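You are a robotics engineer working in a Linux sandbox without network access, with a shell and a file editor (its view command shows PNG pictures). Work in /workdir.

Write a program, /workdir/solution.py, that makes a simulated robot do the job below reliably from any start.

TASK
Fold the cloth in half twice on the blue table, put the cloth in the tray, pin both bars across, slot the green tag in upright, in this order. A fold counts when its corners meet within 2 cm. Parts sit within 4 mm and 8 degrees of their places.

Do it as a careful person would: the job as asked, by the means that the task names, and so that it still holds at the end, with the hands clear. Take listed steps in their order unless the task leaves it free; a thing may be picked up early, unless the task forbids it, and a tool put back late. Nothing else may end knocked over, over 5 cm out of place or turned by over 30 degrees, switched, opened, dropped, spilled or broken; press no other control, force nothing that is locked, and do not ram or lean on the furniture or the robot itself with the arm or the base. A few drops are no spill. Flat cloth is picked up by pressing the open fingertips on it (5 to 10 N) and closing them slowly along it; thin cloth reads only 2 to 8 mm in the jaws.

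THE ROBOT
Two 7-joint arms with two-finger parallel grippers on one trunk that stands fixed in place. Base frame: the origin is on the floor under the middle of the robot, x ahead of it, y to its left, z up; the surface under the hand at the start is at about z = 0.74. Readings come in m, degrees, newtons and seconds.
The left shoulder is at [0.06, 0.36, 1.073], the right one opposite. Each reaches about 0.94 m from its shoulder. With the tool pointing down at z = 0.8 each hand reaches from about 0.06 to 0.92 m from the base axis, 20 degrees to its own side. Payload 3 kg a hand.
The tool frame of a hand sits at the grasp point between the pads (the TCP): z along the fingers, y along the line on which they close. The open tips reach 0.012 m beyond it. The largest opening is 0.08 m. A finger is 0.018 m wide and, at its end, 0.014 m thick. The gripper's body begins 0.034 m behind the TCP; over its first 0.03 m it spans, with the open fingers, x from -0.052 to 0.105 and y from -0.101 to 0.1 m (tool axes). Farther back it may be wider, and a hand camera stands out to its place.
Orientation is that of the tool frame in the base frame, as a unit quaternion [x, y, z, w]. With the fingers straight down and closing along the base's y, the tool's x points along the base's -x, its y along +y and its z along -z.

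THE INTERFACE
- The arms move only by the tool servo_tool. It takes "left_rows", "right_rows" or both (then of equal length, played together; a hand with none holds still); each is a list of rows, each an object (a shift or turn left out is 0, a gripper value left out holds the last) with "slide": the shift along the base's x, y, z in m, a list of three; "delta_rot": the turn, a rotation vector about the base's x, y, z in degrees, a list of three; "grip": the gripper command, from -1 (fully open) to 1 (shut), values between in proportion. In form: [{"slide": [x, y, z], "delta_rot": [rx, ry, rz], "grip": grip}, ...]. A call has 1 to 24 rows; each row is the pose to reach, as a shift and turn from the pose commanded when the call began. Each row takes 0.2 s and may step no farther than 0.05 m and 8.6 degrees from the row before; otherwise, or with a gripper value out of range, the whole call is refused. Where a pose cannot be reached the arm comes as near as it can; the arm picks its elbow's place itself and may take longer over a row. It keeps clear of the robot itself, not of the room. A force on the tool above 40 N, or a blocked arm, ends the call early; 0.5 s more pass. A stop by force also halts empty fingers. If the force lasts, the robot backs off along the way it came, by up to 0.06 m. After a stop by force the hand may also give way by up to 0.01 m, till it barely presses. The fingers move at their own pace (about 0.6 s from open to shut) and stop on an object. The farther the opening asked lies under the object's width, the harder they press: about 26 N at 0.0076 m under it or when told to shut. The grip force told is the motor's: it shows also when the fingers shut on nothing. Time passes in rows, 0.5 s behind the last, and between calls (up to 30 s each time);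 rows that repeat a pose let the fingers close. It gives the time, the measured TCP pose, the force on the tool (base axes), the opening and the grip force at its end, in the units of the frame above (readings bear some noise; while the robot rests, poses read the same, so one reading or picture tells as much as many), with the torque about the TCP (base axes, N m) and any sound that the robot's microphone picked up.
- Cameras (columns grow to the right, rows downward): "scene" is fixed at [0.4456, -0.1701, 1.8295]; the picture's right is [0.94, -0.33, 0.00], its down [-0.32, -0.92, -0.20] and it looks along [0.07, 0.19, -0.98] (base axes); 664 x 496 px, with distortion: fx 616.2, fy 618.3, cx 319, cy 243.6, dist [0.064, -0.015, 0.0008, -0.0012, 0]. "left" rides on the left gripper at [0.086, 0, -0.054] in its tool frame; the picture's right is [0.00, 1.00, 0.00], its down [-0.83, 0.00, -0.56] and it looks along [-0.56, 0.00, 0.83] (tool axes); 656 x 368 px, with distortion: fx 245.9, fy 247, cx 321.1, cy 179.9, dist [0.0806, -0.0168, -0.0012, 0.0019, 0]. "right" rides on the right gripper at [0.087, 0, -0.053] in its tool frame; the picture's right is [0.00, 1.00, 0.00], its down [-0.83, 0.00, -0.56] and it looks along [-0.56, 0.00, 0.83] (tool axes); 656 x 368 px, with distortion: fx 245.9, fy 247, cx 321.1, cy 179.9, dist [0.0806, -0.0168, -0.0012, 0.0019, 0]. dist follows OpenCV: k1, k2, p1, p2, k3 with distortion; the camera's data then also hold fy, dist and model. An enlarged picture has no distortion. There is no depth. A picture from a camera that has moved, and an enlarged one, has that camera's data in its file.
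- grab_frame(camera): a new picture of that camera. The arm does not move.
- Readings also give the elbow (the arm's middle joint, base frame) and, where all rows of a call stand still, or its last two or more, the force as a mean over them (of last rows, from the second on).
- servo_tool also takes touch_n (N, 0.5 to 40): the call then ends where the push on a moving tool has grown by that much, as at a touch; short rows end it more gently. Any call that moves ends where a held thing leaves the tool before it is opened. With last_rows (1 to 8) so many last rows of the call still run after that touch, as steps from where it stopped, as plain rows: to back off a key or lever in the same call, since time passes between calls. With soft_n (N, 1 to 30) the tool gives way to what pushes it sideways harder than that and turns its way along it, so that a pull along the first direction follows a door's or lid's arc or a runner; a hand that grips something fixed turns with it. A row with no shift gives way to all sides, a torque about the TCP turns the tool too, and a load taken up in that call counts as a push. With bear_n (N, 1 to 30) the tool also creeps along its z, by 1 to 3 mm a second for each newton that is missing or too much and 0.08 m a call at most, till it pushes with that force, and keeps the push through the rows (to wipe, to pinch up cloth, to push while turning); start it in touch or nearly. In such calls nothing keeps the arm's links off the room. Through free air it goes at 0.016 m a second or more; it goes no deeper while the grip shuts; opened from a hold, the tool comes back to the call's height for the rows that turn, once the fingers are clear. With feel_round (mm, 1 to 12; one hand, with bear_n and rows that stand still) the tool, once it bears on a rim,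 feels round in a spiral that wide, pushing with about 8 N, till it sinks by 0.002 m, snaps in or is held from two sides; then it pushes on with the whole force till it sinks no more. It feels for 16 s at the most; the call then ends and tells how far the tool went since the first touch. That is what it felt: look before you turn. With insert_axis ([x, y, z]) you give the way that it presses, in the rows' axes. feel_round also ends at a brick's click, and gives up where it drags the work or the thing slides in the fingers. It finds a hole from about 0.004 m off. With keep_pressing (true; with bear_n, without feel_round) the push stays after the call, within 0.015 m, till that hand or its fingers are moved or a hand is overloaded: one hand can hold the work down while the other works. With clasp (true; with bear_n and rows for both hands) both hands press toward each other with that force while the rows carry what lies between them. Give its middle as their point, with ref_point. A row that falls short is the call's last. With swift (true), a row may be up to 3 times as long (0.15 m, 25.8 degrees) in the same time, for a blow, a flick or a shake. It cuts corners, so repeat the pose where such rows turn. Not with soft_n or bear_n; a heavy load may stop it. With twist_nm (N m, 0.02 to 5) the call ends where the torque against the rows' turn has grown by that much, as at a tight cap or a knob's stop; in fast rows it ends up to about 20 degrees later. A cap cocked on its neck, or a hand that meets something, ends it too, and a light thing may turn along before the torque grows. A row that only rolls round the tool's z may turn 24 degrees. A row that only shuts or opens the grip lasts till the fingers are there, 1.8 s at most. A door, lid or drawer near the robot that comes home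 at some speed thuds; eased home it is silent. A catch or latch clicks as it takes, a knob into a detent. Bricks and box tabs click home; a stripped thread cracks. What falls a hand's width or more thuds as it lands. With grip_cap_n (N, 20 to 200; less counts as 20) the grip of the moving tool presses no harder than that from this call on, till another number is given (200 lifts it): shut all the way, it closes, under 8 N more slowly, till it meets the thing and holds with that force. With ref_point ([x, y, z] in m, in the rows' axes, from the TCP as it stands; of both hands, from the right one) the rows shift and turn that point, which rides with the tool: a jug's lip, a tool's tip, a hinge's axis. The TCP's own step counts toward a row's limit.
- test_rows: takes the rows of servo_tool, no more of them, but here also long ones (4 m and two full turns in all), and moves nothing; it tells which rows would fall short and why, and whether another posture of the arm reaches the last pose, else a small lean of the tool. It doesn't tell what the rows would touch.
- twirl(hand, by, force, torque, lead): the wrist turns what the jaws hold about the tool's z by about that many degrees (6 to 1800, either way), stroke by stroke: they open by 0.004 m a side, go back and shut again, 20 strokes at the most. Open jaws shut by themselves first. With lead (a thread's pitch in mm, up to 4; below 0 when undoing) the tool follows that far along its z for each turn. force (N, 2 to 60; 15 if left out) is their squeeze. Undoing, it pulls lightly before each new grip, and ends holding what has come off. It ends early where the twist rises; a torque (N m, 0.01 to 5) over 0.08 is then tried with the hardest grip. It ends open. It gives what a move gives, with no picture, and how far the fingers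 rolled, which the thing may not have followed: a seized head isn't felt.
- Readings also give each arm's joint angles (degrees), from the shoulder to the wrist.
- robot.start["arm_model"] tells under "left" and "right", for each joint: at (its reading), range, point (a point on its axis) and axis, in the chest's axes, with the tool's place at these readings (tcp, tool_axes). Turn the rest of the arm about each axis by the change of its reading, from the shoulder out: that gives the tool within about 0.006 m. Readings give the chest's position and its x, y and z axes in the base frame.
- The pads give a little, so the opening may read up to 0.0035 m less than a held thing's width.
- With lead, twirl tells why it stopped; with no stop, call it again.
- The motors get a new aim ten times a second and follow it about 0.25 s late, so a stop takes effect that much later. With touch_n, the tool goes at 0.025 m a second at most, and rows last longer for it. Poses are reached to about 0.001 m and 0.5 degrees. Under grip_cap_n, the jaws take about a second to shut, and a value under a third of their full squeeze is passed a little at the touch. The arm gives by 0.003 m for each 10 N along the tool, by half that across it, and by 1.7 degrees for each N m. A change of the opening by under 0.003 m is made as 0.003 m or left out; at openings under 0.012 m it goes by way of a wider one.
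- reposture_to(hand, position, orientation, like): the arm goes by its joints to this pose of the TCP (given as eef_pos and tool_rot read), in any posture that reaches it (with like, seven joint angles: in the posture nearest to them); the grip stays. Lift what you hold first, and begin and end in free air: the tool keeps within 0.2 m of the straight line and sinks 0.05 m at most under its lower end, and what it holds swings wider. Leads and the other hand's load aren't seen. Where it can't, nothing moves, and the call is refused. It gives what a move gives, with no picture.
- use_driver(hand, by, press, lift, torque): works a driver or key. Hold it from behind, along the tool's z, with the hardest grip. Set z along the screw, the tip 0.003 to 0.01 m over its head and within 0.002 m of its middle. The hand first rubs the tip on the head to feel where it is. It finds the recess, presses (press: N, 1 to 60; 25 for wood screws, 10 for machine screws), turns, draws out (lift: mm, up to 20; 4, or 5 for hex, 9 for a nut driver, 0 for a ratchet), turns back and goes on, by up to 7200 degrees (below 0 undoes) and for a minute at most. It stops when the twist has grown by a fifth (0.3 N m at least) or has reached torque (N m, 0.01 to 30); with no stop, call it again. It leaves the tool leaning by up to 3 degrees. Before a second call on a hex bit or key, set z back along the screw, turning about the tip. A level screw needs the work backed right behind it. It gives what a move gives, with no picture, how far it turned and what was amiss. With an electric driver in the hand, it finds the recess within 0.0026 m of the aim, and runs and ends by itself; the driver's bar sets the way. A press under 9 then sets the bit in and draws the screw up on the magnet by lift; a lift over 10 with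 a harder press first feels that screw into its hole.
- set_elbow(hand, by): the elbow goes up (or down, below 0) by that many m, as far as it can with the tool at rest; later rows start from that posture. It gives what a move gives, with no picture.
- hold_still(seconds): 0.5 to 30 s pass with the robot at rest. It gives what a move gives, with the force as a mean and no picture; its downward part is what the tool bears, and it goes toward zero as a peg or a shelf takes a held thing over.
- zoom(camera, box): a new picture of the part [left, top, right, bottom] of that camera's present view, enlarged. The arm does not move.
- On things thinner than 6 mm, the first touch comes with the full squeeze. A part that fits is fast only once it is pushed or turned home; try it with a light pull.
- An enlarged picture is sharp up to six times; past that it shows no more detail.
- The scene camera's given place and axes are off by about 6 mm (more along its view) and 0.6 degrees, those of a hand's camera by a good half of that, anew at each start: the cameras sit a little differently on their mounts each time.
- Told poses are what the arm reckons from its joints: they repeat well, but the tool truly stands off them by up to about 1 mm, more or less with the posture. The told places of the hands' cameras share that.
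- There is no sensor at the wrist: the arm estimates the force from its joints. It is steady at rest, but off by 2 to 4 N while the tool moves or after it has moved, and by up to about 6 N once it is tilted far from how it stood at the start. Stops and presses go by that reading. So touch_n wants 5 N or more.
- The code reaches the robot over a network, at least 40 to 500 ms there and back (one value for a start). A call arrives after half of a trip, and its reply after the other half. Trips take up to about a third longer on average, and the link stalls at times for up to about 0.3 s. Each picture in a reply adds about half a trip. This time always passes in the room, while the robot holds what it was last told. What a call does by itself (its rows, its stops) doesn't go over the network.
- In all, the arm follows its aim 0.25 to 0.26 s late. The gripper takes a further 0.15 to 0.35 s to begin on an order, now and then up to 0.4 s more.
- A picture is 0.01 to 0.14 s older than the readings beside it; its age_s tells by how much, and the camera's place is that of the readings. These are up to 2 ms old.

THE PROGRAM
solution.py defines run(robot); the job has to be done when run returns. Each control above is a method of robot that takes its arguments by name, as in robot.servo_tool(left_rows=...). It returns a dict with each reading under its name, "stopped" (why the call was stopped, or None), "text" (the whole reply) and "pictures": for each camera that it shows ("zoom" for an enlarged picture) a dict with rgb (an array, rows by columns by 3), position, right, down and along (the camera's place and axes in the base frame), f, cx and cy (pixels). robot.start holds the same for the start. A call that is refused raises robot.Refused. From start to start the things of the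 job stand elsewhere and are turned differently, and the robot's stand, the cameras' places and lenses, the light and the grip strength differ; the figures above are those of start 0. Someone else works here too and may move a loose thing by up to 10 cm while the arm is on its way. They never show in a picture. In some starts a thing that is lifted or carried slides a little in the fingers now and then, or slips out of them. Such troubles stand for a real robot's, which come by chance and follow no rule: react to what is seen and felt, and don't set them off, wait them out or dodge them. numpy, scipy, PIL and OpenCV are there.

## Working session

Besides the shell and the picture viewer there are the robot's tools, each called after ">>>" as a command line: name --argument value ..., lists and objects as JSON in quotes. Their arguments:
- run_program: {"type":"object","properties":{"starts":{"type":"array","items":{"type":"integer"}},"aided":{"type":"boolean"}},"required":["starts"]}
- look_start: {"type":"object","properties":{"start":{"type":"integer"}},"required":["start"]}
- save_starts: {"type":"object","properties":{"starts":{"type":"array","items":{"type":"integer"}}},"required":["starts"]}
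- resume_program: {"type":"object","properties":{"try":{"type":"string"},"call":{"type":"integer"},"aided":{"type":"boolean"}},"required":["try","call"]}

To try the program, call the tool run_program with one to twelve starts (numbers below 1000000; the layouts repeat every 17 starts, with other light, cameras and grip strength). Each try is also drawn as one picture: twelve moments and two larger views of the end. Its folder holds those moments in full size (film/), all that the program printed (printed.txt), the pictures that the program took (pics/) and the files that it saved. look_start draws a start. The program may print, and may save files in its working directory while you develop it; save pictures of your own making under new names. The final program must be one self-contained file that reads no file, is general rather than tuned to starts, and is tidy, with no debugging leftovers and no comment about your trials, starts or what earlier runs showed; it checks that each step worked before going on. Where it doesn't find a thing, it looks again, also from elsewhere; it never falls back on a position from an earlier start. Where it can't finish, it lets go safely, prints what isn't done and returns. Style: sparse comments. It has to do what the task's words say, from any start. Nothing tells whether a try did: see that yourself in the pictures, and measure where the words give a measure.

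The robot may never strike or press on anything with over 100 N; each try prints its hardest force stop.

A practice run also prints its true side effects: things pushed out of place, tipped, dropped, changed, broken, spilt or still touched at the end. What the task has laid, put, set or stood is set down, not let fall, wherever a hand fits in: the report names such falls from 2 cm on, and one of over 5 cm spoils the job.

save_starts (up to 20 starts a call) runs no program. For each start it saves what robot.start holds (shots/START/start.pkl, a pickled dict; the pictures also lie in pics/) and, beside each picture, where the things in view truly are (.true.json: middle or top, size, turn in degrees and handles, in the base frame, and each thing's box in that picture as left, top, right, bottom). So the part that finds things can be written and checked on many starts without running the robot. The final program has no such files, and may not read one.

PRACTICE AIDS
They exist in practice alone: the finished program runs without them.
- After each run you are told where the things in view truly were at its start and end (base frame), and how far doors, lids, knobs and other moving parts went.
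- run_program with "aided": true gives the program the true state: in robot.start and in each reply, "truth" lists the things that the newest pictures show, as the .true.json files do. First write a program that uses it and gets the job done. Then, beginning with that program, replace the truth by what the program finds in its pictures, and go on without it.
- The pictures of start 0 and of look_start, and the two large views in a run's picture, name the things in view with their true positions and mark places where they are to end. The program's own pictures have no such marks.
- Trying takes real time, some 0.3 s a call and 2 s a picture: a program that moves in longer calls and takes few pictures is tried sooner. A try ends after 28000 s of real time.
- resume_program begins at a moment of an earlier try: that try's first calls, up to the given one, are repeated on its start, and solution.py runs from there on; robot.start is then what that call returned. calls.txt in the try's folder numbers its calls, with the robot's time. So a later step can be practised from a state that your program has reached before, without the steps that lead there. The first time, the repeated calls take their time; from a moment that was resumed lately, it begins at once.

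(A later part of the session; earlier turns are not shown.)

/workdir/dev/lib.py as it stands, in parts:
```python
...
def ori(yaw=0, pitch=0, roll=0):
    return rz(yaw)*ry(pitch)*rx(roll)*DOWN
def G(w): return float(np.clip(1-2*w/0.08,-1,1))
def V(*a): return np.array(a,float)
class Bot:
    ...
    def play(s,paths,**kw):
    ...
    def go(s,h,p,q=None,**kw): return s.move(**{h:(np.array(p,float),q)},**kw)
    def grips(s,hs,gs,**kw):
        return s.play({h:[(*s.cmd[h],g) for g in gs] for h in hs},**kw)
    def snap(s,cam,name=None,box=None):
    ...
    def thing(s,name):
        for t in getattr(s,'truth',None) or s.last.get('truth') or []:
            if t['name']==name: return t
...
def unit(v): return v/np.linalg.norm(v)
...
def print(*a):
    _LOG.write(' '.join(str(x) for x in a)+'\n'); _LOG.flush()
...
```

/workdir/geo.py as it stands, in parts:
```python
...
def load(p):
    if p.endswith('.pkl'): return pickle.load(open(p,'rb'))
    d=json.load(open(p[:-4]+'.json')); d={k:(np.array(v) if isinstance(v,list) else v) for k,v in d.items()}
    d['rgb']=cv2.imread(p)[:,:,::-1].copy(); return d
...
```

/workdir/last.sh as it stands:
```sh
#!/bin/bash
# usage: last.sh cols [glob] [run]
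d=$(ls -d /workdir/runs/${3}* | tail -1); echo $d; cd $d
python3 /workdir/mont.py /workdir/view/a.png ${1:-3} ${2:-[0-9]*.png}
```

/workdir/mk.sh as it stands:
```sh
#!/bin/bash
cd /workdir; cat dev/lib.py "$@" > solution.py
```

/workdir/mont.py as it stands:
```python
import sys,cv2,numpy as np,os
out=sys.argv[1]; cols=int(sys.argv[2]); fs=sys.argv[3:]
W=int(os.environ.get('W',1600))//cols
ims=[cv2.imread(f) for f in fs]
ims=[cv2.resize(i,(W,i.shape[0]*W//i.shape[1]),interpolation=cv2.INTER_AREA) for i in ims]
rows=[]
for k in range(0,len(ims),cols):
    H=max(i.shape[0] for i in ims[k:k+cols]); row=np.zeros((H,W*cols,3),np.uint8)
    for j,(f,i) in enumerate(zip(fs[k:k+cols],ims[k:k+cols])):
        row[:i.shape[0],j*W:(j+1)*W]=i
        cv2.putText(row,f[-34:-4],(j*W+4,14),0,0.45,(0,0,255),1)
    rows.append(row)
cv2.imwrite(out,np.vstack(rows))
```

```bash
cd /workdir && cat shots/0/pics/000_scene.true.json | head -c 6000; ls runs; cat runs/011_start0/log.txt | tail -40
```

```text
{"time_s": 0.0, "things": [{"name": "cloth", "centre": [0.53, -0.129, 0.741], "corners": [[0.395, 0.058, 0.741], [0.396, -0.302, 0.742], [0.656, -0.311, 0.741], [0.655, 0.049, 0.741]], "top_z": 0.743, "own_corners": [[0.395, 0.058, 0.741], [0.396, -0.302, 0.742], [0.656, -0.311, 0.741], [0.655, 0.049, 0.741]], "lies_open": 1.0, "box": [256, 224, 472, 458]}, {"name": "blue table", "top": [0.649, 0.315, 0.74], "size": [1.31, 0.578], "yaw": -90.0}, {"name": "tray", "top": [0.545, 0.215, 0.744], "size": [0.204, 0.254], "yaw": -90.0}, {"name": "keeper bar", "centre": [0.703, -0.179, 0.748], "size": [0.25, 0.022, 0.016], "yaw": -86.0, "tilt": 0, "foot_top_z": [0.74, 0.756], "box": [429, 266, 509, 406]}, {"name": "keeper bar", "centre": [0.805, -0.166, 0.748], "size": [0.25, 0.022, 0.016], "yaw":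 -99.0, "tilt": 0, "foot_top_z": [0.74, 0.756], "box": [493, 235, 546, 381]}, {"name": "green tag", "centre": [0.705, 0.03, 0.78], "size": [0.05, 0.004, 0.07], "yaw": -90.0, "tilt": 0, "foot_top_z": [0.745, 0.815], "box": [417, 200, 435, 235]}, {"name": "tray", "centre": [0.539, 0.215, 0.767], "size": [0.244, 0.272, 0.055], "yaw": -90.0, "tilt": 0, "foot_top_z": [0.74, 0.795], "box": [219, 84, 391, 235]}, {"name": "leaflet", "centre": [0.843, 0.325, 0.873], "size": [0.42, 0.193, 0.265], "yaw": -90.0, "tilt": 0, "foot_top_z": [0.74, 1.005], "box": [366, -19, 556, 174]}, {"name": "swatch pad", "centre": [0.6, 0.415, 0.752], "size": [0.093, 0.053, 0.025], "yaw": -180.0, "tilt": 0, "foot_top_z": [0.74, 0.765], "box": [276, 42, 324, 79]}, {"name": "binding roll", "centre": [0.46, 0.415, 0.756], "size": [0.054, 0.054, 0.032], "yaw": 90.0, "tilt": 0, "foot_top_z": [0.74, 0.772], "box": [210, 61, 242, 97]}, {"name": "red tag", "centre": [0.765, 0.03, 0.78], "size": [0.05, 0.004, 0.07], "yaw": -90.0, "tilt": 0, "foot_top_z": [0.745, 0.815], "box": [449, 188, 469, 224]}, {"name": "brown mailer right inner wall", "centre": [0.52, 0.514, 0.741], "handles": [[0.52, 0.493, 0.741]], "moves": "turns", "axis": [-1.0, 0.0, 0.0], "pivot": [0.52, 0.542, 0.741], "now": 0.0, "shut_open": [90.0, 0.0]}, {"name": "brown mailer right wall top", "centre": [0.52, 0.545, 0.741], "moves": "turns", "axis": [-1.0, 0.0, 0.0], "pivot": [0.52, 0.549, 0.741], "now": 0.0, "shut_open": [90.0, 0.0]}, {"name": "brown mailer right back ear", "centre": [0.612, 0.582, 0.741], "handles": [[0.608, 0.558, 0.741]], "moves": "turns", "axis": [-1.0, 0.0, 0.0], "pivot": [0.614, 0.61, 0.741], "now": 0.0, "shut_open": [90.0, 0.0]}, {"name": "brown mailer right outer wall", "centre": [0.52, 0.578, 0.741], "moves": "turns",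 "axis": [-1.0, 0.0, 0.0], "pivot": [0.52, 0.607, 0.741], "now": 0.0, "shut_open": [90.0, 0.0]}]}002_start0
003_start0
004_start0
005_start0
006_start0
007_start0
008_start0
009_start0
010_start0
011_start0
t=42.0 l p=[0.4052 0.0231 0.7581] c=[0.4052 0.0233 0.7585] F=[ 0.5  0.7 -0.4] w=0.0302 gf=0.1 | r p=[ 0.4052 -0.2766  0.759 ] c=[ 0.4052 -0.2765  0.7589] F=[-1.9 -1.4  0. ] w=0.0302 gf=0.0 
t=43.0 l p=[0.4053 0.0233 0.7572] c=[0.4052 0.0233 0.7575] F=[ 1.   0.4 -0.7] w=0.0302 gf=0.1 | r p=[ 0.4056 -0.2762  0.757 ] c=[ 0.4052 -0.2765  0.7575] F=[-2.2 -1.2  0.4] w=0.0302 gf=0.1 
t=45.3 l p=[0.3708 0.0228 0.7573] c=[0.3702 0.0233 0.7575] F=[ 0.8  0.5 -0.7] w=0.0302 gf=0.1 | r p=[ 0.371  -0.276   0.7568] c=[ 0.3702 -0.2765  0.7575] F=[-1.4 -2.3 -0.1] w=0.0302 gf=0.1 
iron cloth [[0.514, 0.058, 0.741], [0.513, -0.301, 0.741], [0.516, -0.311, 0.742], [0.514, 0.049, 0.743]] top 0.756 open 0.55 ctr [0.456, -0.129, 0.742]
t=46.9 l p=[0.3699 0.0235 0.817 ] c=[0.3702 0.0233 0.8175] F=[-0.1  2.3  0.4] w=0.0302 gf=0.0 | r p=[ 0.3706 -0.2765  0.8167] c=[ 0.3702 -0.2765  0.8175] F=[ 0.7  0.2 -0.6] w=0.0302 gf=0.1 
ironed cloth [[0.514, 0.058, 0.741], [0.513, -0.301, 0.741], [0.516, -0.311, 0.742], [0.514, 0.049, 0.743]] top 0.756 open 0.54 ctr [0.456, -0.129, 0.742]
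t=52.9 l p=[ 0.4598 -0.0005  0.8797] c=[0.46 0.   0.88] F=[-0.1 -0.2 -0.9] w=0.0302 gf=0.0 | r p=[ 0.4504 -0.3799  0.8801] c=[ 0.45 -0.38  0.88] F=[-1.4  0.4 -1.2] w=0.0302 gf=0.1 
TRY 0.08 8
t=54.8 l p=[ 0.4543 -0.1266  0.8192] c=[ 0.4543 -0.1263  0.82  ] F=[0.3 0.9 0.8] w=0.0796 gf=0.0 
t=56.1 l p=[ 0.4542 -0.1263  0.7657] c=[ 0.4543 -0.1263  0.766 ] F=[-0.8 -0.4  0.8] w=0.0796 gf=0.0 
t=58.5 l p=[ 0.4545 -0.1268  0.7544] c=[ 0.4545 -0.1268  0.7544] F=[ 0.4  0.2 -0.3] w=0.0796 gf=0.1 stopped in row 8 (left hand): the force on the tool changed by as much as was asked; the c
t=71.0 l p=[ 0.4555 -0.1273  0.7542] c=[ 0.4555 -0.1273  0.7542] F=[-0.5  0.1  7.8] w=0.0068 gf=11.4 
pinch2 cloth [[0.516, 0.023, 0.741], [0.516, -0.267, 0.741], [0.519, -0.276, 0.742], [0.516, 0.013, 0.743]] top 0.78 open 0.42 ctr [0.458, -0.129, 0.745]
t=74.9 l p=[ 0.4543 -0.1262  0.9142] c=[ 0.4555 -0.1273  0.9192] F=[ 1.2  0.3 -0.5] w=0.0044 gf=5.2 
t=76.6 l p=[ 0.4542 -0.1862  0.9143] c=[ 0.4556 -0.1873  0.9192] F=[ 0.7  0.9 -0.6] w=0.0044 gf=4.5 
hang2 cloth [[0.506, -0.176, 0.744], [0.498, -0.186, 0.749], [0.509, -0.189, 0.751], [0.513, -0.175, 0.762]] top 0.931 open 0.07 ctr [0.454, -0.185, 0.841]
hang2 cloth [[0.506, -0.182, 0.744], [0.498, -0.19, 0.749], [0.509, -0.192, 0.751], [0.513, -0.181, 0.762]] top 0.931 open 0.07 ctr [0.454, -0.186, 0.841]
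t=82.9 l p=[0.4541 0.0132 0.7608] c=[0.4553 0.0127 0.765 ] F=[1.4 0.9 1.2] w=0.0046 gf=5.8 
end2 cloth [[0.507, -0.138, 0.741], [0.5, -0.137, 0.743], [0.512, -0.136, 0.743], [0.515, -0.109, 0.741]] top 0.78 open 0.24 ctr [0.454, -0.045, 0.748]
t=85.2 l p=[0.4542 0.0135 0.7606] c=[0.4553 0.0127 0.765 ] F=[ 1.4  0.9 -0.3] w=0.0395 gf=0.0 
t=86.5 l p=[0.4542 0.014  0.8203] c=[0.4553 0.0127 0.825 ] F=[ 0.2  1.1 -0.6] w=0.0395 gf=0.1 
t=89.7 l p=[0.4484 0.5014 0.9956] c=[0.45 0.5  1.  ] F=[ 1.2  0.7 -0.4] w=0.0395 gf=0.1 | r p=[ 0.4496 -0.5503  0.9994] c=[ 0.45 -0.55  1.  ] F=[-0.4  1.5 -1. ] w=0.0302 gf=0.1 
scene cloth [[0.507, -0.138, 0.741], [0.501, -0.137, 0.742], [0.513, -0.136, 0.743], [0.515, -0.109, 0.741]] top 0.776 open 0.28 ctr [0.454, -0.042, 0.746]
GAPS ['10:6', '20:7', '21:12', '30:30', '31:31', '32:27']
real 150.44685339927673
```

View /workdir/start0/pics/000_scene.png

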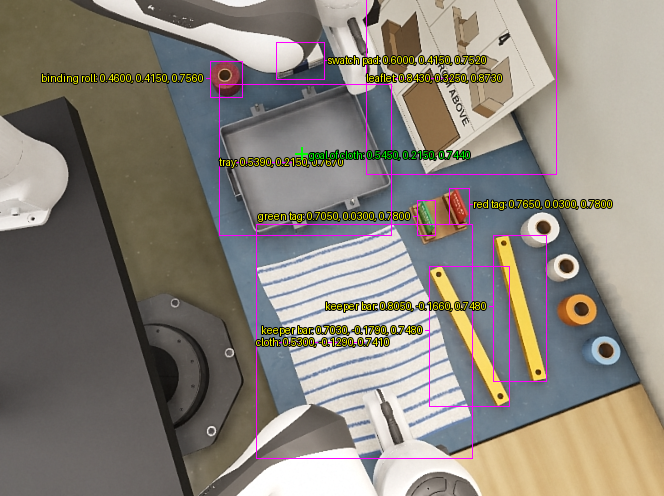

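```bash
cd /workdir && ./last.sh 3 && ls runs/011_start0 runs/011_start0/*/ | head -60
```

```text
/workdir/runs/011_start0
runs/011_start0:
01_iron.pkl
01_iron.png
02_ironed.pkl
02_ironed.png
04_pinch2.pkl
04_pinch2.png
05_hang2.pkl
05_hang2.png
06_hang2.pkl
06_hang2.png
07_end2.pkl
07_end2.png
09_scene.pkl
09_scene.png
calls.txt
film
film.png
log.txt
pics
printed.txt
solution.py

runs/011_start0/film/:
00_0s.png
01_5s.png
02_26s.png
03_31s.png
04_42s.png
05_47s.png
06_53s.png
07_59s.png
08_77s.png
09_83s.png
10_90s.png
11_90s.png

runs/011_start0/pics/:
023_left.json
023_left.png
025_left.json
025_left.png
029_scene.json
029_scene.png
036_left.json
036_left.png
040_left.json
040_left.png
041_right.json
041_right.png
044_left.json
044_left.png
049_scene.json
049_scene.png
050_zoom.json
050_zoom.png
```

View /workdir/view/a.png

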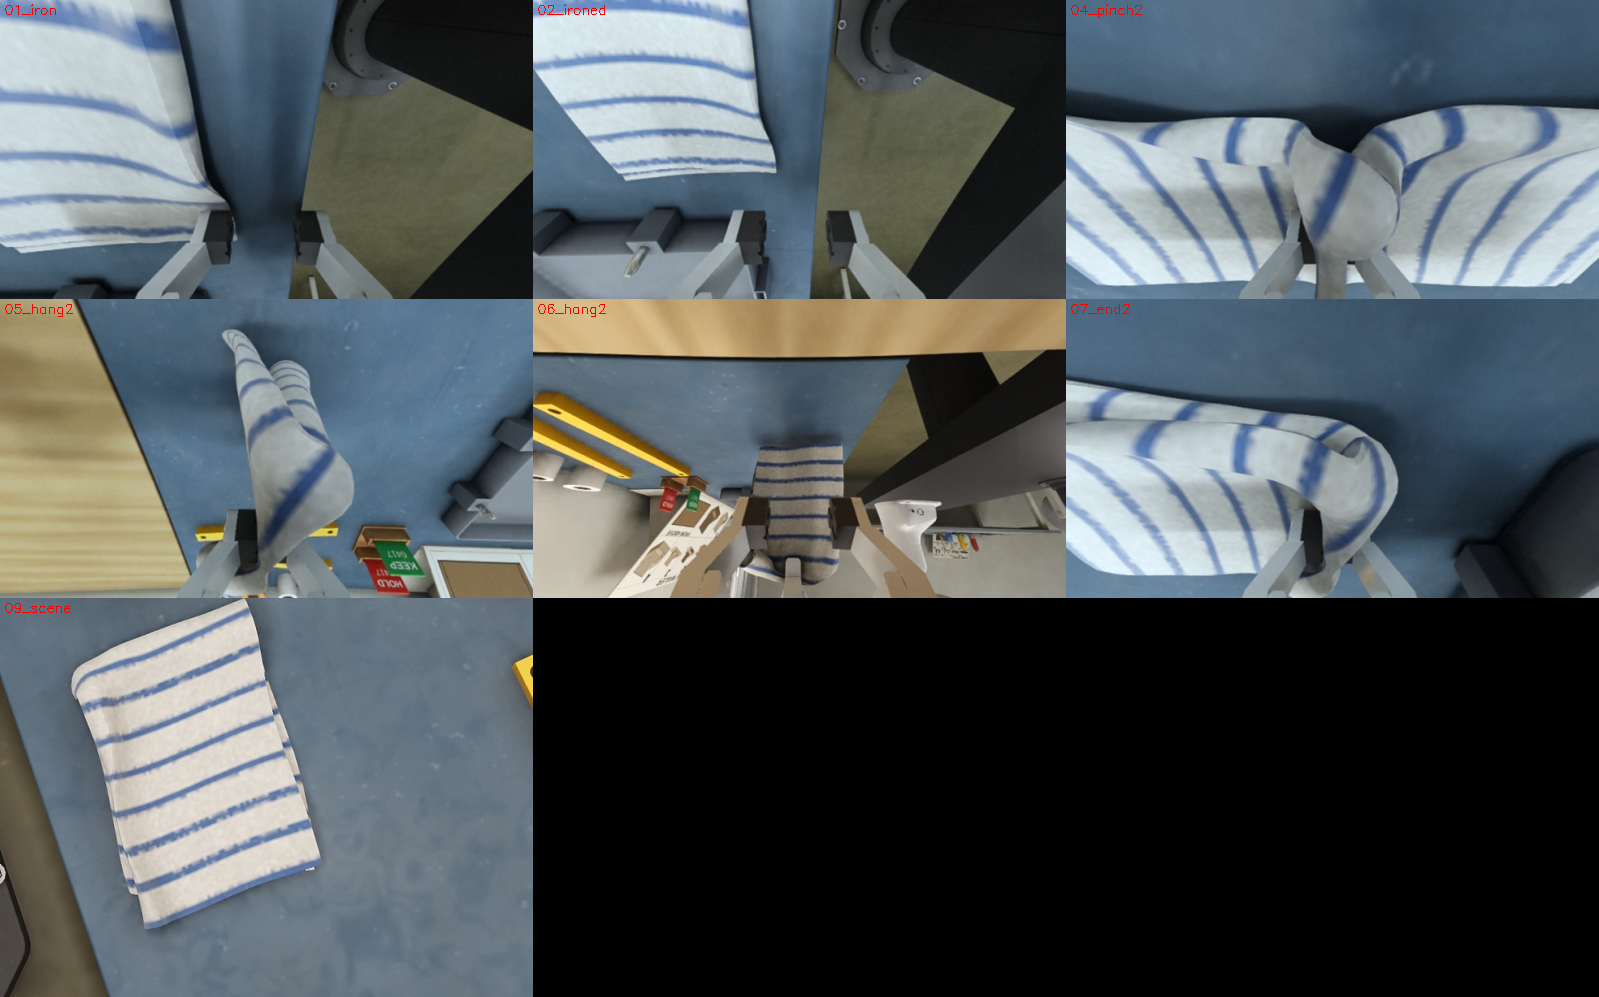

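```bash
cd /workdir && python3 -c "
import json,numpy as np
np.set_printoptions(precision=3,suppress=True,linewidth=200)
for s in range(17):
    T=json.load(open(f'shots/{s}/pics/000_scene.true.json'))['things']
    c=[t for t in T if t['name']=='cloth']
    if not c: print(s,'none'); continue
    c=np.array(c[0]['own_corners'])[:,:2]
    ey=(c[0]-c[1]+c[3]-c[2]);ey/=np.linalg.norm(ey);ex=np.array([ey[1],-ey[0]])
    m=c.mean(0)
    print(s,m,'yaw %.1f'%np.degrees(np.arctan2(ex[1],ex[0])),((c-m)@np.array([ex,ey]).T*1000).round().astype(int).tolist(), 'tray',[t['top'] for t in T if t['name']=='tray' and 'top' in t])
"; cat runs/008_start0/log.txt | cut -c1-260 | head -40
```

```text
0 [ 0.526 -0.126] yaw 0.2 [[-130, 185], [-130, -175], [130, -185], [130, 175]] tray [[0.545, 0.215, 0.744]]
1 [ 0.526 -0.126] yaw 0.2 [[-130, 185], [-130, -175], [130, -185], [130, 175]] tray [[0.545, 0.215, 0.744]]
2 [ 0.576 -0.227] yaw 0.2 [[-130, 185], [-130, -175], [130, -185], [130, 175]] tray [[0.595, 0.115, 0.744]]
3 [ 0.55  -0.094] yaw -3.7 [[-130, 184], [-130, -175], [130, -184], [130, 175]] tray [[0.595, 0.265, 0.744]]
4 [ 0.518 -0.033] yaw -2.9 [[-130, 185], [-130, -175], [130, -184], [130, 175]] tray [[0.545, 0.315, 0.744]]
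5 [ 0.526 -0.027] yaw 0.2 [[-130, 185], [-130, -175], [130, -185], [130, 175]] tray [[0.545, 0.315, 0.744]]
6 [ 0.501 -0.114] yaw 0.5 [[-130, 185], [-130, -175], [130, -184], [130, 175]] tray [[0.545, 0.215, 0.744]]
7 [ 0.507 -0.063] yaw 3.7 [[-130, 185], [-130, -175], [130, -185], [130, 175]] tray [[0.545, 0.265, 0.744]]
8 [ 0.504 -0.185] yaw -2.2 [[-130, 185], [-130, -175], [130, -184], [130, 175]] tray [[0.545, 0.165, 0.744]]
9 [ 0.561 -0.133] yaw -2.5 [[-130, 185], [-130, -176], [130, -184], [130, 175]] tray [[0.595, 0.215, 0.744]]
10 [ 0.564 -0.074] yaw 3.0 [[-130, 184], [-130, -175], [130, -184], [130, 175]] tray [[0.595, 0.265, 0.744]]
11 [ 0.541 -0.106] yaw 1.1 [[-130, 184], [-130, -176], [130, -184], [130, 175]] tray [[0.595, 0.265, 0.744]]
12 [ 0.519 -0.092] yaw 2.7 [[-130, 184], [-130, -175], [130, -184], [130, 175]] tray [[0.545, 0.265, 0.744]]
13 [ 0.506 -0.154] yaw -0.3 [[-130, 185], [-130, -175], [130, -184], [130, 175]] tray [[0.545, 0.215, 0.744]]
14 [ 0.526 -0.126] yaw 0.2 [[-130, 185], [-130, -175], [130, -185], [130, 175]] tray [[0.545, 0.215, 0.744]]
15 [ 0.51 -0.11] yaw -0.2 [[-130, 184], [-130, -176], [130, -184], [130, 175]] tray [[0.545, 0.215, 0.744]]
16 [ 0.526 -0.027] yaw 0.2 [[-130, 185], [-130, -175], [130, -185], [130, 175]] tray [[0.545, 0.315, 0.744]]
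t=3.9 l p=[0.5258 0.0238 0.8198] c=[0.5251 0.0235 0.82  ] F=[0.1 0.2 0.6] w=0.0401 gf=0.1 | r p=[ 0.5257 -0.2768  0.8198] c=[ 0.5259 -0.2765  0.82  ] F=[-2.  -1.2  0.3] w=0.0401 gf=0.0 
t=5.2 l p=[0.5257 0.0238 0.767 ] c=[0.5251 0.0235 0.766 ] F=[ 1.4  1.  -0.4] w=0.0401 gf=0.1 | r p=[ 0.5259 -0.2761  0.7661] c=[ 0.5259 -0.2765  0.766 ] F=[-1.5 -0.3  1.3] w=0.0401 gf=0.0 
t=7.8 l p=[0.5261 0.0242 0.754 ] c=[0.5261 0.0242 0.754 ] F=[ 0.6 -0.2  0.4] w=0.0401 gf=0.1 stopped in row 9 (left hand): the force on the tool changed by as much as was asked; the c
t=10.5 r p=[ 0.5256 -0.2759  0.7528] c=[ 0.5256 -0.2759  0.7528] F=[-1.4 -0.3  1.4] w=0.0401 gf=0.2 stopped in row 10 (right hand): the force on the tool changed by as much as was asked; the
t=25.5 l p=[0.5257 0.0242 0.7537] c=[0.5257 0.0242 0.7537] F=[ 0.6 -0.5  4.6] w=0.0023 gf=25.5 | r p=[ 0.5256 -0.2759  0.7526] c=[ 0.5256 -0.2759  0.7526] F=[-1.7  0.6  4.1] w=0.0023 gf=25.9 
pinch cloth [[0.413, 0.058, 0.741], [0.415, -0.303, 0.742], [0.638, -0.311, 0.741], [0.634, 0.05, 0.741]] top 0.757 open 0.9 ctr [0.53, -0.129, 0.742]
pinch cloth [[0.413, 0.058, 0.741], [0.415, -0.303, 0.742], [0.638, -0.311, 0.741], [0.634, 0.05, 0.741]] top 0.757 open 0.9 ctr [0.53, -0.129, 0.742]
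t=29.9 l p=[0.5247 0.0232 0.8768] c=[0.5257 0.0242 0.8787] F=[ 1.1 -0.3 -1.3] w=0.0023 gf=26.1 | r p=[ 0.5253 -0.2765  0.8762] c=[ 0.5256 -0.2759  0.8776] F=[ 0.7  0.5 -1.5] w=0.0023 gf=25.7 
t=31.3 l p=[0.5548 0.024  0.8761] c=[0.5557 0.0243 0.8787] F=[-0.3 -0.1  0.4] w=0.0023 gf=26.1 | r p=[ 0.5551 -0.276   0.876 ] c=[ 0.5556 -0.2758  0.8776] F=[-2.5 -0.2 -0.8] w=0.0023 gf=25.6 
hang cloth [[0.548, 0.058, 0.75], [0.55, -0.301, 0.752], [0.554, -0.31, 0.752], [0.557, 0.043, 0.753]] top 0.88 open 0.11 ctr [0.557, -0.129, 0.812]
hang cloth [[0.551, 0.058, 0.75], [0.551, -0.301, 0.751], [0.555, -0.31, 0.751], [0.558, 0.044, 0.753]] top 0.88 open 0.1 ctr [0.558, -0.129, 0.812]
t=36.7 l p=[0.4053 0.0234 0.7586] c=[0.4057 0.0239 0.76  ] F=[1.1 1.3 0.8] w=0.0023 gf=25.7 | r p=[ 0.4053 -0.2763  0.7588] c=[ 0.4056 -0.2762  0.76  ] F=[-1.7 -1.   0.6] w=0.0023 gf=25.8 
end cloth [[0.514, 0.059, 0.741], [0.514, -0.301, 0.741], [0.519, -0.31, 0.742], [0.513, 0.049, 0.743]] top 0.763 open 0.52 ctr [0.457, -0.129, 0.743]
end cloth [[0.514, 0.059, 0.741], [0.514, -0.301, 0.741], [0.519, -0.31, 0.742], [0.513, 0.049, 0.743]] top 0.763 open 0.52 ctr [0.457, -0.129, 0.743]
t=39.3 l p=[0.405  0.0231 0.7577] c=[0.4057 0.0239 0.76  ] F=[1.  0.9 0.2] w=0.0403 gf=0.0 | r p=[ 0.4054 -0.2763  0.758 ] c=[ 0.4056 -0.2762  0.76  ] F=[-1.6 -1.   0.2] w=0.0403 gf=0.1 
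t=40.8 l p=[0.406  0.0238 0.8176] c=[0.4057 0.0239 0.82  ] F=[ 0.6 -0.1  0. ] w=0.0403 gf=0.0 | r p=[ 0.4054 -0.2766  0.8182] c=[ 0.4056 -0.2762  0.82  ] F=[-0.3 -1.9 -0.8] w=0.0403 gf=0.1 
t=43.9 l p=[0.4498 0.4995 0.9974] c=[0.45 0.5  1.  ] F=[1.  1.3 0.2] w=0.0403 gf=0.1 | r p=[ 0.45   -0.5506  0.9986] c=[ 0.45 -0.55  1.  ] F=[-2.3  0.8 -0.5] w=0.0403 gf=0.0 
scene cloth [[0.515, 0.058, 0.741], [0.514, -0.301, 0.741], [0.519, -0.311, 0.742], [0.514, 0.049, 0.743]] top 0.756 open 0.54 ctr [0.457, -0.129, 0.742]
GAPS ['10:359', '20:369', '21:11', '30:9', '31:350', '32:360']
t=49.4 l p=[ 0.4558 -0.1268  0.8184] c=[ 0.4555 -0.1266  0.82  ] F=[-0.5  1.2 -0.8] w=0.0403 gf=0.1 
t=51.5 l p=[ 0.4547 -0.1275  0.7645] c=[ 0.4555 -0.1266  0.766 ] F=[-0.7  1.4 -1.4] w=0.0403 gf=0.1 
t=53.7 l p=[ 0.4551 -0.1276  0.7548] c=[ 0.4551 -0.1276  0.7548] F=[ 0.6  0.6 -0.1] w=0.0403 gf=0.1 stopped in row 7 (left hand): the force on the tool changed by as much as was asked; the c
t=57.7 l p=[ 0.4553 -0.1275  0.7544] c=[ 0.4553 -0.1275  0.7544] F=[0.  0.1 4.4] w=0.0 gf=20.4 
pinch2 cloth [[0.515, 0.053, 0.741], [0.514, -0.297, 0.741], [0.519, -0.306, 0.742], [0.515, 0.044, 0.743]] top 0.756 open 0.52 ctr [0.457, -0.13, 0.743]
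t=61.2 r p=[ 0.4503 -0.3804  0.8782] c=[ 0.45 -0.38  0.88] F=[-4.   0.7  2.4] w=0.0403 gf=0.0 
t=64.9 l p=[ 0.4552 -0.127   0.9264] c=[ 0.4553 -0.1275  0.9294] F=[-0.1  0.2  0.6] w=0.0 gf=20.4 
t=66.6 l p=[ 0.4544 -0.1871  0.9265] c=[ 0.4556 -0.1875  0.9294] F=[ 0.6  2.  -1.2] w=0.0 gf=20.7 
hang2 cloth [[0.515, 0.056, 0.741], [0.513, -0.299, 0.741], [0.519, -0.309, 0.742], [0.515, 0.047, 0.743]] top 0.756 open 0.53 ctr [0.457, -0.129, 0.742]
hang2 cloth [[0.515, 0.056, 0.741], [0.513, -0.299, 0.741], [0.519, -0.309, 0.742], [0.515, 0.047, 0.743]] top 0.756 open 0.53 ctr [0.457, -0.129, 0.742]
t=73.0 l p=[0.454  0.0128 0.762 ] c=[0.4545 0.0125 0.765 ] F=[ 0.1  2.1 -0.9] w=0.0 gf=20.5 
end2 cloth [[0.515, 0.056, 0.741], [0.513, -0.299, 0.741], [0.519, -0.309, 0.742], [0.515, 0.047, 0.743]] top 0.756 open 0.53 ctr [0.457, -0.129, 0.742]
t=75.7 l p=[0.4542 0.0128 0.7621] c=[0.4545 0.0125 0.765 ] F=[ 0.2  2.2 -1. ] w=0.0401 gf=0.0 
t=77.0 l p=[0.4536 0.0131 0.8229] c=[0.4545 0.0125 0.825 ] F=[ 0.8  0.5 -1.1] w=0.0401 gf=0.1 
t=80.2 l p=[0.4492 0.5002 0.9971] c=[0.45 0.5  1.  ] F=[ 0.3  0.1 -1.8] w=0.0401 gf=0.0 | r p=[ 0.4499 -0.5508  0.9983] c=[ 0.45 -0.55  1.  ] F=[-1.5 -0.5 -1.3] w=0.0403 gf=0.2 
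scene cloth [[0.515, 0.056, 0.741], [0.513, -0.299, 0.741], [0.519, -0.309, 0.742], [0.515, 0.047, 0.743]] top 0.756 open 0.53 ctr [0.457, -0.129, 0.742]
GAPS ['10:355', '20:365', '21:12', '30:9', '31:346', '32:356']
real 174.69220519065857
```

```bash
cd /workdir && cat >> dev/lib.py <<'EOF'
def popq():
    import json
    L=open('/workdir/dev/queue.txt').read().strip().split('\n')
    open('/workdir/dev/queue.txt','w').write('\n'.join(L[1:])+'\n')
    P=eval('dict('+L[0]+')'); print('PARAMS',P); return P
def rel(b,name,o,cam='left',save=True):
    b.snap(cam,None); 
    c=b.thing('cloth')
    if c is None: print('REL',name,'unseen'); return
    k=np.array(c['own_corners']); g=max(np.linalg.norm(k[i]-k[j]) for i in range(4) for j in range(i))
    print('REL',name,((k-o)*1000).round().astype(int).tolist(),'top',c['top_z'],'maxgap %.0f'%(g*1000))
EOF
cat > dev/e6.py <<'EOF'
def run(robot):
    b=Bot(robot); t0=time.time(); P=popq(); g=P.get
    b.snap('scene')
    c=np.array(b.thing('cloth')['own_corners']); c[:,2]=0.74
    l=c[c[:,1]>c[:,1].mean()].mean(0); r=c[c[:,1]<c[:,1].mean()].mean(0)
    ey=unit(l-r); ex=V(ey[1],-ey[0],0); yaw=np.degrees(np.arctan2(ex[1],ex[0]))
    h='left'; p=(l+r)/2-ex*g('inset',0.06)+ey*g('dy',0); q=ori(yaw); w0=g('w0',0.08); n=g('n',10)
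    b.go(h,p+Z*0.08,q,grip=G(w0)); b.go(h,p+Z*0.026,step=0.02)
    b.go(h,b.cmd[h][0]-V(0,0,0.018),step=0.002,touch_n=5)
    kw=dict(grip_cap_n=g('cap')) if g('cap') else {}
    b.grips([h],[G(w0)]*3+[G(w0*max(0,1-(i+1)/n)) for i in range(n+2)],bear_n=g('F',8),**kw)
    rel(b,'pinch',p)
    b.go(h,b.cmd[h][0]+Z*g('lift',0.175),step=0.012)
    d=ey*g('dir',-1)
    b.go(h,b.cmd[h][0]-d*0.1,step=0.02,hold=3)
    o=b.cmd[h][0]*V(1,1,0)+Z*0.74
    rel(b,'hang',o)
    p0,q0=b.cmd[h]; N=24; tilt=g('tilt',0); ax=np.cross(Z,d)
    b.play({h:[(p0+d*g('run',0.18)*t**g('ex',1)+Z*(g('zend',0.765)-p0[2])*t**g('ez',1.3),R.from_rotvec(ax*np.radians(tilt)*t)*q0,1) for t in np.arange(1,N+1)/N]})
    rel(b,'end',o)
    b.grips([h],[G(0.04)]*2)
    b.go(h,b.cmd[h][0]+Z*0.06,step=0.02)
    b.go(h,o+d*0.09+V(0.0,0,0.12),ori(yaw,20))
    rel(b,'free',o)
    print('real',time.time()-t0)
EOF
./mk.sh dev/e6.py
cat > dev/queue.txt <<'EOF'
cap=40
cap=40,run=0.15,inset=0.05
EOF
cat > res.sh <<'EOF'
#!/bin/bash
for d in $(ls -d /workdir/runs/* | tail -${1:-1}); do echo $d; grep -E "${2:-PARAMS|REL|real}" $d/log.txt | cut -c1-220; done
EOF
chmod +x res.sh
```

```text
(no output)
```

>>> resume_program --try "008_start0" --call 17 --aided true

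```text
start 0: the program ran to its end; ended at 78 s after 15 calls; force stops 0; side effects: none; picture: runs/012_start0/film.png
truly, at the start (base frame, m): cloth middle [0.53, -0.129, 0.741], its own corners [[0.395, 0.058, 0.741], [0.396, -0.302, 0.742], [0.656, -0.311, 0.741], [0.655, 0.049, 0.741]], 100% lying open; blue table top [0.649, 0.315, 0.74], turned -90.0 degrees; tray top [0.545, 0.215, 0.744], turned -90.0 degrees; keeper bar middle [0.703, -0.179, 0.748], turned -86.0 degrees; keeper bar middle [0.805, -0.166, 0.748], turned -99.0 degrees; green tag middle [0.705, 0.03, 0.78], turned -90.0 degrees; tray middle [0.539, 0.215, 0.767], turned -90.0 degrees; leaflet middle [0.843, 0.325, 0.873], turned -90.0 degrees; swatch pad middle [0.6, 0.415, 0.752], turned -180.0 degrees; binding roll middle [0.46, 0.415, 0.756], turned 90.0 degrees; red tag middle [0.765, 0.03, 0.78], turned -90.0 degrees; brown mailer right inner wall middle [0.52, 0.514, 0.741], turned to 0.0 degrees (shut 90.0, open 0.0); brown mailer right wall top middle [0.52, 0.545, 0.741], turned to 0.0 degrees (shut 90.0, open 0.0); brown mailer right back ear middle [0.612, 0.582, 0.741], turned to 0.0 degrees (shut 90.0, open 0.0); brown mailer right outer wall middle [0.52, 0.578, 0.741], turned to 0.0 degrees (shut 90.0, open 0.0)
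truly, at the end (base frame, m): cloth middle [0.453, -0.161, 0.745], its own corners [[0.514, -0.061, 0.741], [0.501, -0.08, 0.742], [0.507, -0.086, 0.741], [0.519, -0.074, 0.743]], 30% lying open; blue table top [0.649, 0.315, 0.74], turned -90.0 degrees; tray top [0.545, 0.215, 0.744], turned -90.0 degrees; keeper bar middle [0.703, -0.179, 0.748], turned -86.0 degrees; keeper bar middle [0.805, -0.166, 0.748], turned -99.0 degrees; green tag middle [0.705, 0.03, 0.78], turned -90.0 degrees; blue t-shirt middle [0.464, -0.744, 0.786], its own corners (two of the hem, then the upper outer ends) [[0.562, -0.786, 0.742], [0.53, -0.768, 0.741], [0.561, -0.704, 0.77], [0.56, -0.718, 0.744]], the middle of its top edge [0.405, -0.723, 0.819], 13% lying open; red tag middle [0.765, 0.03, 0.78], turned -90.0 degrees; tray middle [0.539, 0.215, 0.767], turned -90.0 degrees; label roll middle [0.89, -0.055, 0.76], turned 90.0 degrees
truly, parts that move: brown mailer right inner wall turns from 90 (shut) to 0 (open) degrees: 0 at the start, 0 to 0 on the way, 0 at the end; brown mailer right wall top turns from 90 (shut) to 0 (open) degrees: 0 at the start, 0 to 0 on the way, 0 at the end; brown mailer right back ear turns from 90 (shut) to 0 (open) degrees: 0 at the start, 0 to 0 on the way, 0 at the end; brown mailer right outer wall turns from 90 (shut) to 0 (open) degrees: 0 at the start, 0 to 0 on the way, 0 at the end; brown mailer right front ear turns from 90 (shut) to 0 (open) degrees: -0 at the start, -0 to -0 on the way, -0 at the end; brown mailer front wall turns from 90 (shut) to 0 (open) degrees: 0 at the start, 0 to 0 on the way, 0 at the end
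```

```bash
cd /workdir && cat $(ls -d runs/* | tail -1)/log.txt | cut -c1-220
```

```text
PARAMS {'cap': 40}
t=49.4 l p=[ 0.4562 -0.1261  0.8211] c=[ 0.4555 -0.1266  0.82  ] F=[-0.6  0.9 -0.6] w=0.08 gf=0.1 
t=50.8 l p=[ 0.4556 -0.1263  0.7669] c=[ 0.4555 -0.1266  0.766 ] F=[-0.6  0.6  0. ] w=0.08 gf=0.1 
t=53.6 l p=[ 0.4565 -0.1271  0.7544] c=[ 0.4565 -0.1271  0.7544] F=[ 1.  -0.2  0. ] w=0.08 gf=0.1 stopped in row 10 (left hand): the force on the tool changed by as much as was asked; the 
t=59.9 l p=[ 0.4565 -0.1268  0.7541] c=[ 0.4565 -0.1268  0.7541] F=[-0.3  1.8  7.9] w=0.004 gf=19.8 
REL pinch [[60, 149, 1], [59, -140, 1], [64, -145, 3], [61, 139, 3]] top 0.777 maxgap 294
t=64.8 l p=[ 0.4553 -0.1269  0.9244] c=[ 0.4565 -0.1268  0.9291] F=[-1.   1.  -1.8] w=0.004 gf=19.4 
t=67.1 l p=[ 0.4541 -0.0273  0.9238] c=[ 0.4559 -0.0268  0.9291] F=[ 1.2  1.6 -1.4] w=0.004 gf=19.2 
REL hang [[55, -11, 16], [46, -16, 22], [51, -19, 21], [61, -10, 36]] top 0.941 maxgap 21
t=73.0 l p=[ 0.4555 -0.2069  0.76  ] c=[ 0.4569 -0.2068  0.765 ] F=[ 0.2  2.6 -0.3] w=0.004 gf=19.5 
REL end [[58, -34, 1], [45, -54, 2], [51, -59, 1], [63, -47, 3]] top 0.779 maxgap 26
t=75.1 l p=[ 0.4554 -0.2069  0.76  ] c=[ 0.4569 -0.2068  0.765 ] F=[ 0.3  2.4 -0.8] w=0.0399 gf=0.0 
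t=76.4 l p=[ 0.4545 -0.2069  0.8193] c=[ 0.4569 -0.2068  0.825 ] F=[ 0.5 -0.3 -0.8] w=0.0399 gf=0.1 
t=77.9 l p=[ 0.4545 -0.1173  0.8546] c=[ 0.4564 -0.1168  0.86  ] F=[ 0.7 -0.6 -0.3] w=0.0399 gf=0.1 
REL free [[58, -34, 1], [45, -53, 2], [51, -59, 1], [63, -47, 3]] top 0.768 maxgap 26
real 88.84504961967468
```

```bash
cd /workdir && cat > dev/queue.txt <<'EOF'
cap=40,inset=0.03,dy=0.008,run=0.17
cap=40,inset=0.045,dy=0.008,w0=0.06,run=0.15,lift=0.17
EOF
sed -i 's/^def rel(b,name,o,cam=.left.,save=True):/def rel(b,name,o,cam="left",save=True):/; s/    b.snap(cam,None); /    pic=b.snap(cam,None); cv2.imwrite(f"{b.n:02d}_{name}.png",pic["rgb"][:,:,::-1])/' dev/lib.py && ./mk.sh dev/e6.py
```

```text
(no output)
```

>>> resume_program --try "008_start0" --call 17 --aided true

```text
start 0: the program ran to its end; ended at 78 s after 15 calls; force stops 0; side effects: none; picture: runs/013_start0/film.png
truly, at the start (base frame, m): cloth middle [0.53, -0.129, 0.741], its own corners [[0.395, 0.058, 0.741], [0.396, -0.302, 0.742], [0.656, -0.311, 0.741], [0.655, 0.049, 0.741]], 100% lying open; blue table top [0.649, 0.315, 0.74], turned -90.0 degrees; tray top [0.545, 0.215, 0.744], turned -90.0 degrees; keeper bar middle [0.703, -0.179, 0.748], turned -86.0 degrees; keeper bar middle [0.805, -0.166, 0.748], turned -99.0 degrees; green tag middle [0.705, 0.03, 0.78], turned -90.0 degrees; tray middle [0.539, 0.215, 0.767], turned -90.0 degrees; leaflet middle [0.843, 0.325, 0.873], turned -90.0 degrees; swatch pad middle [0.6, 0.415, 0.752], turned -180.0 degrees; binding roll middle [0.46, 0.415, 0.756], turned 90.0 degrees; red tag middle [0.765, 0.03, 0.78], turned -90.0 degrees; brown mailer right inner wall middle [0.52, 0.514, 0.741], turned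 to 0.0 degrees (shut 90.0, open 0.0); brown mailer right wall top middle [0.52, 0.545, 0.741], turned to 0.0 degrees (shut 90.0, open 0.0); brown mailer right back ear middle [0.612, 0.582, 0.741], turned to 0.0 degrees (shut 90.0, open 0.0); brown mailer right outer wall middle [0.52, 0.578, 0.741], turned to 0.0 degrees (shut 90.0, open 0.0)
truly, at the end (base frame, m): cloth middle [0.465, -0.123, 0.749], its own corners [[0.523, -0.039, 0.746], [0.51, -0.018, 0.741], [0.528, -0.045, 0.741], [0.528, -0.057, 0.745]], 25% lying open; blue table top [0.649, 0.315, 0.74], turned -90.0 degrees; tray top [0.545, 0.215, 0.744], turned -90.0 degrees; keeper bar middle [0.703, -0.179, 0.748], turned -86.0 degrees; keeper bar middle [0.805, -0.166, 0.748], turned -99.0 degrees; green tag middle [0.705, 0.03, 0.78], turned -90.0 degrees; blue t-shirt middle [0.464, -0.744, 0.786], its own corners (two of the hem, then the upper outer ends) [[0.562, -0.786, 0.742], [0.53, -0.768, 0.741], [0.561, -0.704, 0.77], [0.56, -0.718, 0.744]], the middle of its top edge [0.405, -0.723, 0.819], 13% lying open; red tag middle [0.765, 0.03, 0.78], turned -90.0 degrees; tray middle [0.539, 0.215, 0.767], turned -90.0 degrees; label roll middle [0.89, -0.055, 0.76], turned 90.0 degrees; label roll middle [0.898, -0.13, 0.76], turned 90.0 degrees; label roll middle [0.89, -0.205, 0.76], turned 90.0 degrees
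truly, parts that move: brown mailer right inner wall turns from 90 (shut) to 0 (open) degrees: 0 at the start, 0 to 0 on the way, 0 at the end; brown mailer right wall top turns from 90 (shut) to 0 (open) degrees: 0 at the start, 0 to 0 on the way, 0 at the end; brown mailer right back ear turns from 90 (shut) to 0 (open) degrees: 0 at the start, 0 to 0 on the way, 0 at the end; brown mailer right outer wall turns from 90 (shut) to 0 (open) degrees: 0 at the start, 0 to 0 on the way, 0 at the end; brown mailer right front ear turns from 90 (shut) to 0 (open) degrees: -0 at the start, -0 to -0 on the way, -0 at the end; brown mailer front wall turns from 90 (shut) to 0 (open) degrees: 0 at the start, 0 to 0 on the way, 0 at the end
```

>>> resume_program --try "008_start0" --call 17 --aided true

```text
start 0: the program ran to its end; ended at 79 s after 15 calls; force stops 0; side effects: none; picture: runs/014_start0/film.png
truly, at the start (base frame, m): cloth middle [0.53, -0.129, 0.741], its own corners [[0.395, 0.058, 0.741], [0.396, -0.302, 0.742], [0.656, -0.311, 0.741], [0.655, 0.049, 0.741]], 100% lying open; blue table top [0.649, 0.315, 0.74], turned -90.0 degrees; tray top [0.545, 0.215, 0.744], turned -90.0 degrees; keeper bar middle [0.703, -0.179, 0.748], turned -86.0 degrees; keeper bar middle [0.805, -0.166, 0.748], turned -99.0 degrees; green tag middle [0.705, 0.03, 0.78], turned -90.0 degrees; tray middle [0.539, 0.215, 0.767], turned -90.0 degrees; leaflet middle [0.843, 0.325, 0.873], turned -90.0 degrees; swatch pad middle [0.6, 0.415, 0.752], turned -180.0 degrees; binding roll middle [0.46, 0.415, 0.756], turned 90.0 degrees; red tag middle [0.765, 0.03, 0.78], turned -90.0 degrees; brown mailer right inner wall middle [0.52, 0.514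, 0.741], turned to 0.0 degrees (shut 90.0, open 0.0); brown mailer right wall top middle [0.52, 0.545, 0.741], turned to 0.0 degrees (shut 90.0, open 0.0); brown mailer right back ear middle [0.612, 0.582, 0.741], turned to 0.0 degrees (shut 90.0, open 0.0); brown mailer right outer wall middle [0.52, 0.578, 0.741], turned to 0.0 degrees (shut 90.0, open 0.0)
truly, at the end (base frame, m): cloth middle [0.458, -0.106, 0.748], its own corners [[0.517, -0.021, 0.76], [0.507, -0.035, 0.741], [0.524, -0.019, 0.749], [0.521, -0.036, 0.759]], 26% lying open; blue table top [0.649, 0.315, 0.74], turned -90.0 degrees; tray top [0.545, 0.215, 0.744], turned -90.0 degrees; keeper bar middle [0.703, -0.179, 0.748], turned -86.0 degrees; keeper bar middle [0.805, -0.166, 0.748], turned -99.0 degrees; green tag middle [0.705, 0.03, 0.78], turned -90.0 degrees; blue t-shirt middle [0.464, -0.744, 0.786], its own corners (two of the hem, then the upper outer ends) [[0.562, -0.786, 0.742], [0.53, -0.768, 0.741], [0.561, -0.704, 0.77], [0.56, -0.718, 0.744]], the middle of its top edge [0.405, -0.723, 0.819], 13% lying open; red tag middle [0.765, 0.03, 0.78], turned -90.0 degrees; tray middle [0.539, 0.215, 0.767], turned -90.0 degrees; label roll middle [0.89, -0.055, 0.76], turned 90.0 degrees; label roll middle [0.898, -0.13, 0.76], turned 90.0 degrees; label roll middle [0.89, -0.205, 0.76], turned 90.0 degrees
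truly, parts that move: brown mailer right inner wall turns from 90 (shut) to 0 (open) degrees: 0 at the start, 0 to 0 on the way, 0 at the end; brown mailer right wall top turns from 90 (shut) to 0 (open) degrees: 0 at the start, 0 to 0 on the way, 0 at the end; brown mailer right back ear turns from 90 (shut) to 0 (open) degrees: 0 at the start, 0 to 0 on the way, 0 at the end; brown mailer right outer wall turns from 90 (shut) to 0 (open) degrees: 0 at the start, 0 to 0 on the way, 0 at the end; brown mailer right front ear turns from 90 (shut) to 0 (open) degrees: -0 at the start, -0 to -0 on the way, -0 at the end; brown mailer front wall turns from 90 (shut) to 0 (open) degrees: 0 at the start, 0 to 0 on the way, 0 at the end
```

```bash
cd /workdir && ./res.sh 2 'PARAMS|REL|real|gf=[1-9]'; python3 mont.py view/a.png 4 runs/013*/[0-9]*.png runs/014*/[0-9]*.png
```

```text
/workdir/runs/013_start0
PARAMS {'cap': 40, 'inset': 0.03, 'dy': 0.008, 'run': 0.17}
t=60.4 l p=[ 0.4859 -0.1193  0.7545] c=[ 0.4859 -0.1193  0.7545] F=[ 0.  -0.1  8.5] w=0.0036 gf=21.2 
REL pinch [[44, 141, 1], [41, -154, 1], [51, -156, 2], [46, 126, 2]] top 0.776 maxgap 297
t=64.5 l p=[ 0.4847 -0.1187  0.9259] c=[ 0.4859 -0.1193  0.9295] F=[ 0.2  1.  -1.4] w=0.0036 gf=21.2 
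t=66.9 l p=[ 0.4839 -0.0188  0.9257] c=[ 0.4853 -0.0193  0.9295] F=[ 0.5  0.7 -0.2] w=0.0036 gf=20.8 
REL hang [[35, 19, 21], [32, 1, 1], [42, 4, 14], [38, 18, 41]] top 0.941 maxgap 44
t=72.7 l p=[ 0.4858 -0.1886  0.7623] c=[ 0.4863 -0.1893  0.765 ] F=[1.8 2.1 1.7] w=0.0036 gf=21.5 
REL end [[38, -21, 6], [25, 1, 1], [43, -26, 1], [43, -38, 5]] top 0.788 maxgap 43
REL free [[38, -20, 6], [25, 1, 1], [43, -26, 1], [43, -38, 5]] top 0.793 maxgap 43
real 83.79355382919312
/workdir/runs/014_start0
PARAMS {'cap': 40, 'inset': 0.045, 'dy': 0.008, 'w0': 0.06, 'run': 0.15, 'lift': 0.17}
t=60.9 l p=[ 0.4709 -0.1192  0.7544] c=[ 0.4709 -0.1192  0.7544] F=[0.6 1.8 7.7] w=0.0034 gf=25.8 
REL pinch [[54, 147, 1], [46, -160, 1], [59, -159, 1], [53, 137, 3]] top 0.775 maxgap 307
t=65.0 l p=[ 0.4695 -0.1192  0.9207] c=[ 0.4709 -0.1192  0.9244] F=[ 0.   0.  -0.2] w=0.0032 gf=25.9 
t=67.3 l p=[ 0.4694 -0.0188  0.9204] c=[ 0.4703 -0.0192  0.9244] F=[-0.7  1.5 -1. ] w=0.0032 gf=25.6 
REL hang [[45, 11, 14], [35, -17, 1], [56, 3, 8], [47, 11, 30]] top 0.933 maxgap 42
t=73.3 l p=[ 0.4706 -0.1691  0.7632] c=[ 0.4712 -0.1692  0.765 ] F=[0.7 0.8 2.7] w=0.0034 gf=26.1 
REL end [[47, -2, 19], [37, -16, 1], [55, 0, 9], [51, -17, 18]] top 0.786 maxgap 25
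REL free [[47, -2, 20], [37, -16, 1], [54, 0, 9], [51, -17, 19]] top 0.775 maxgap 26
real 87.20329570770264
```

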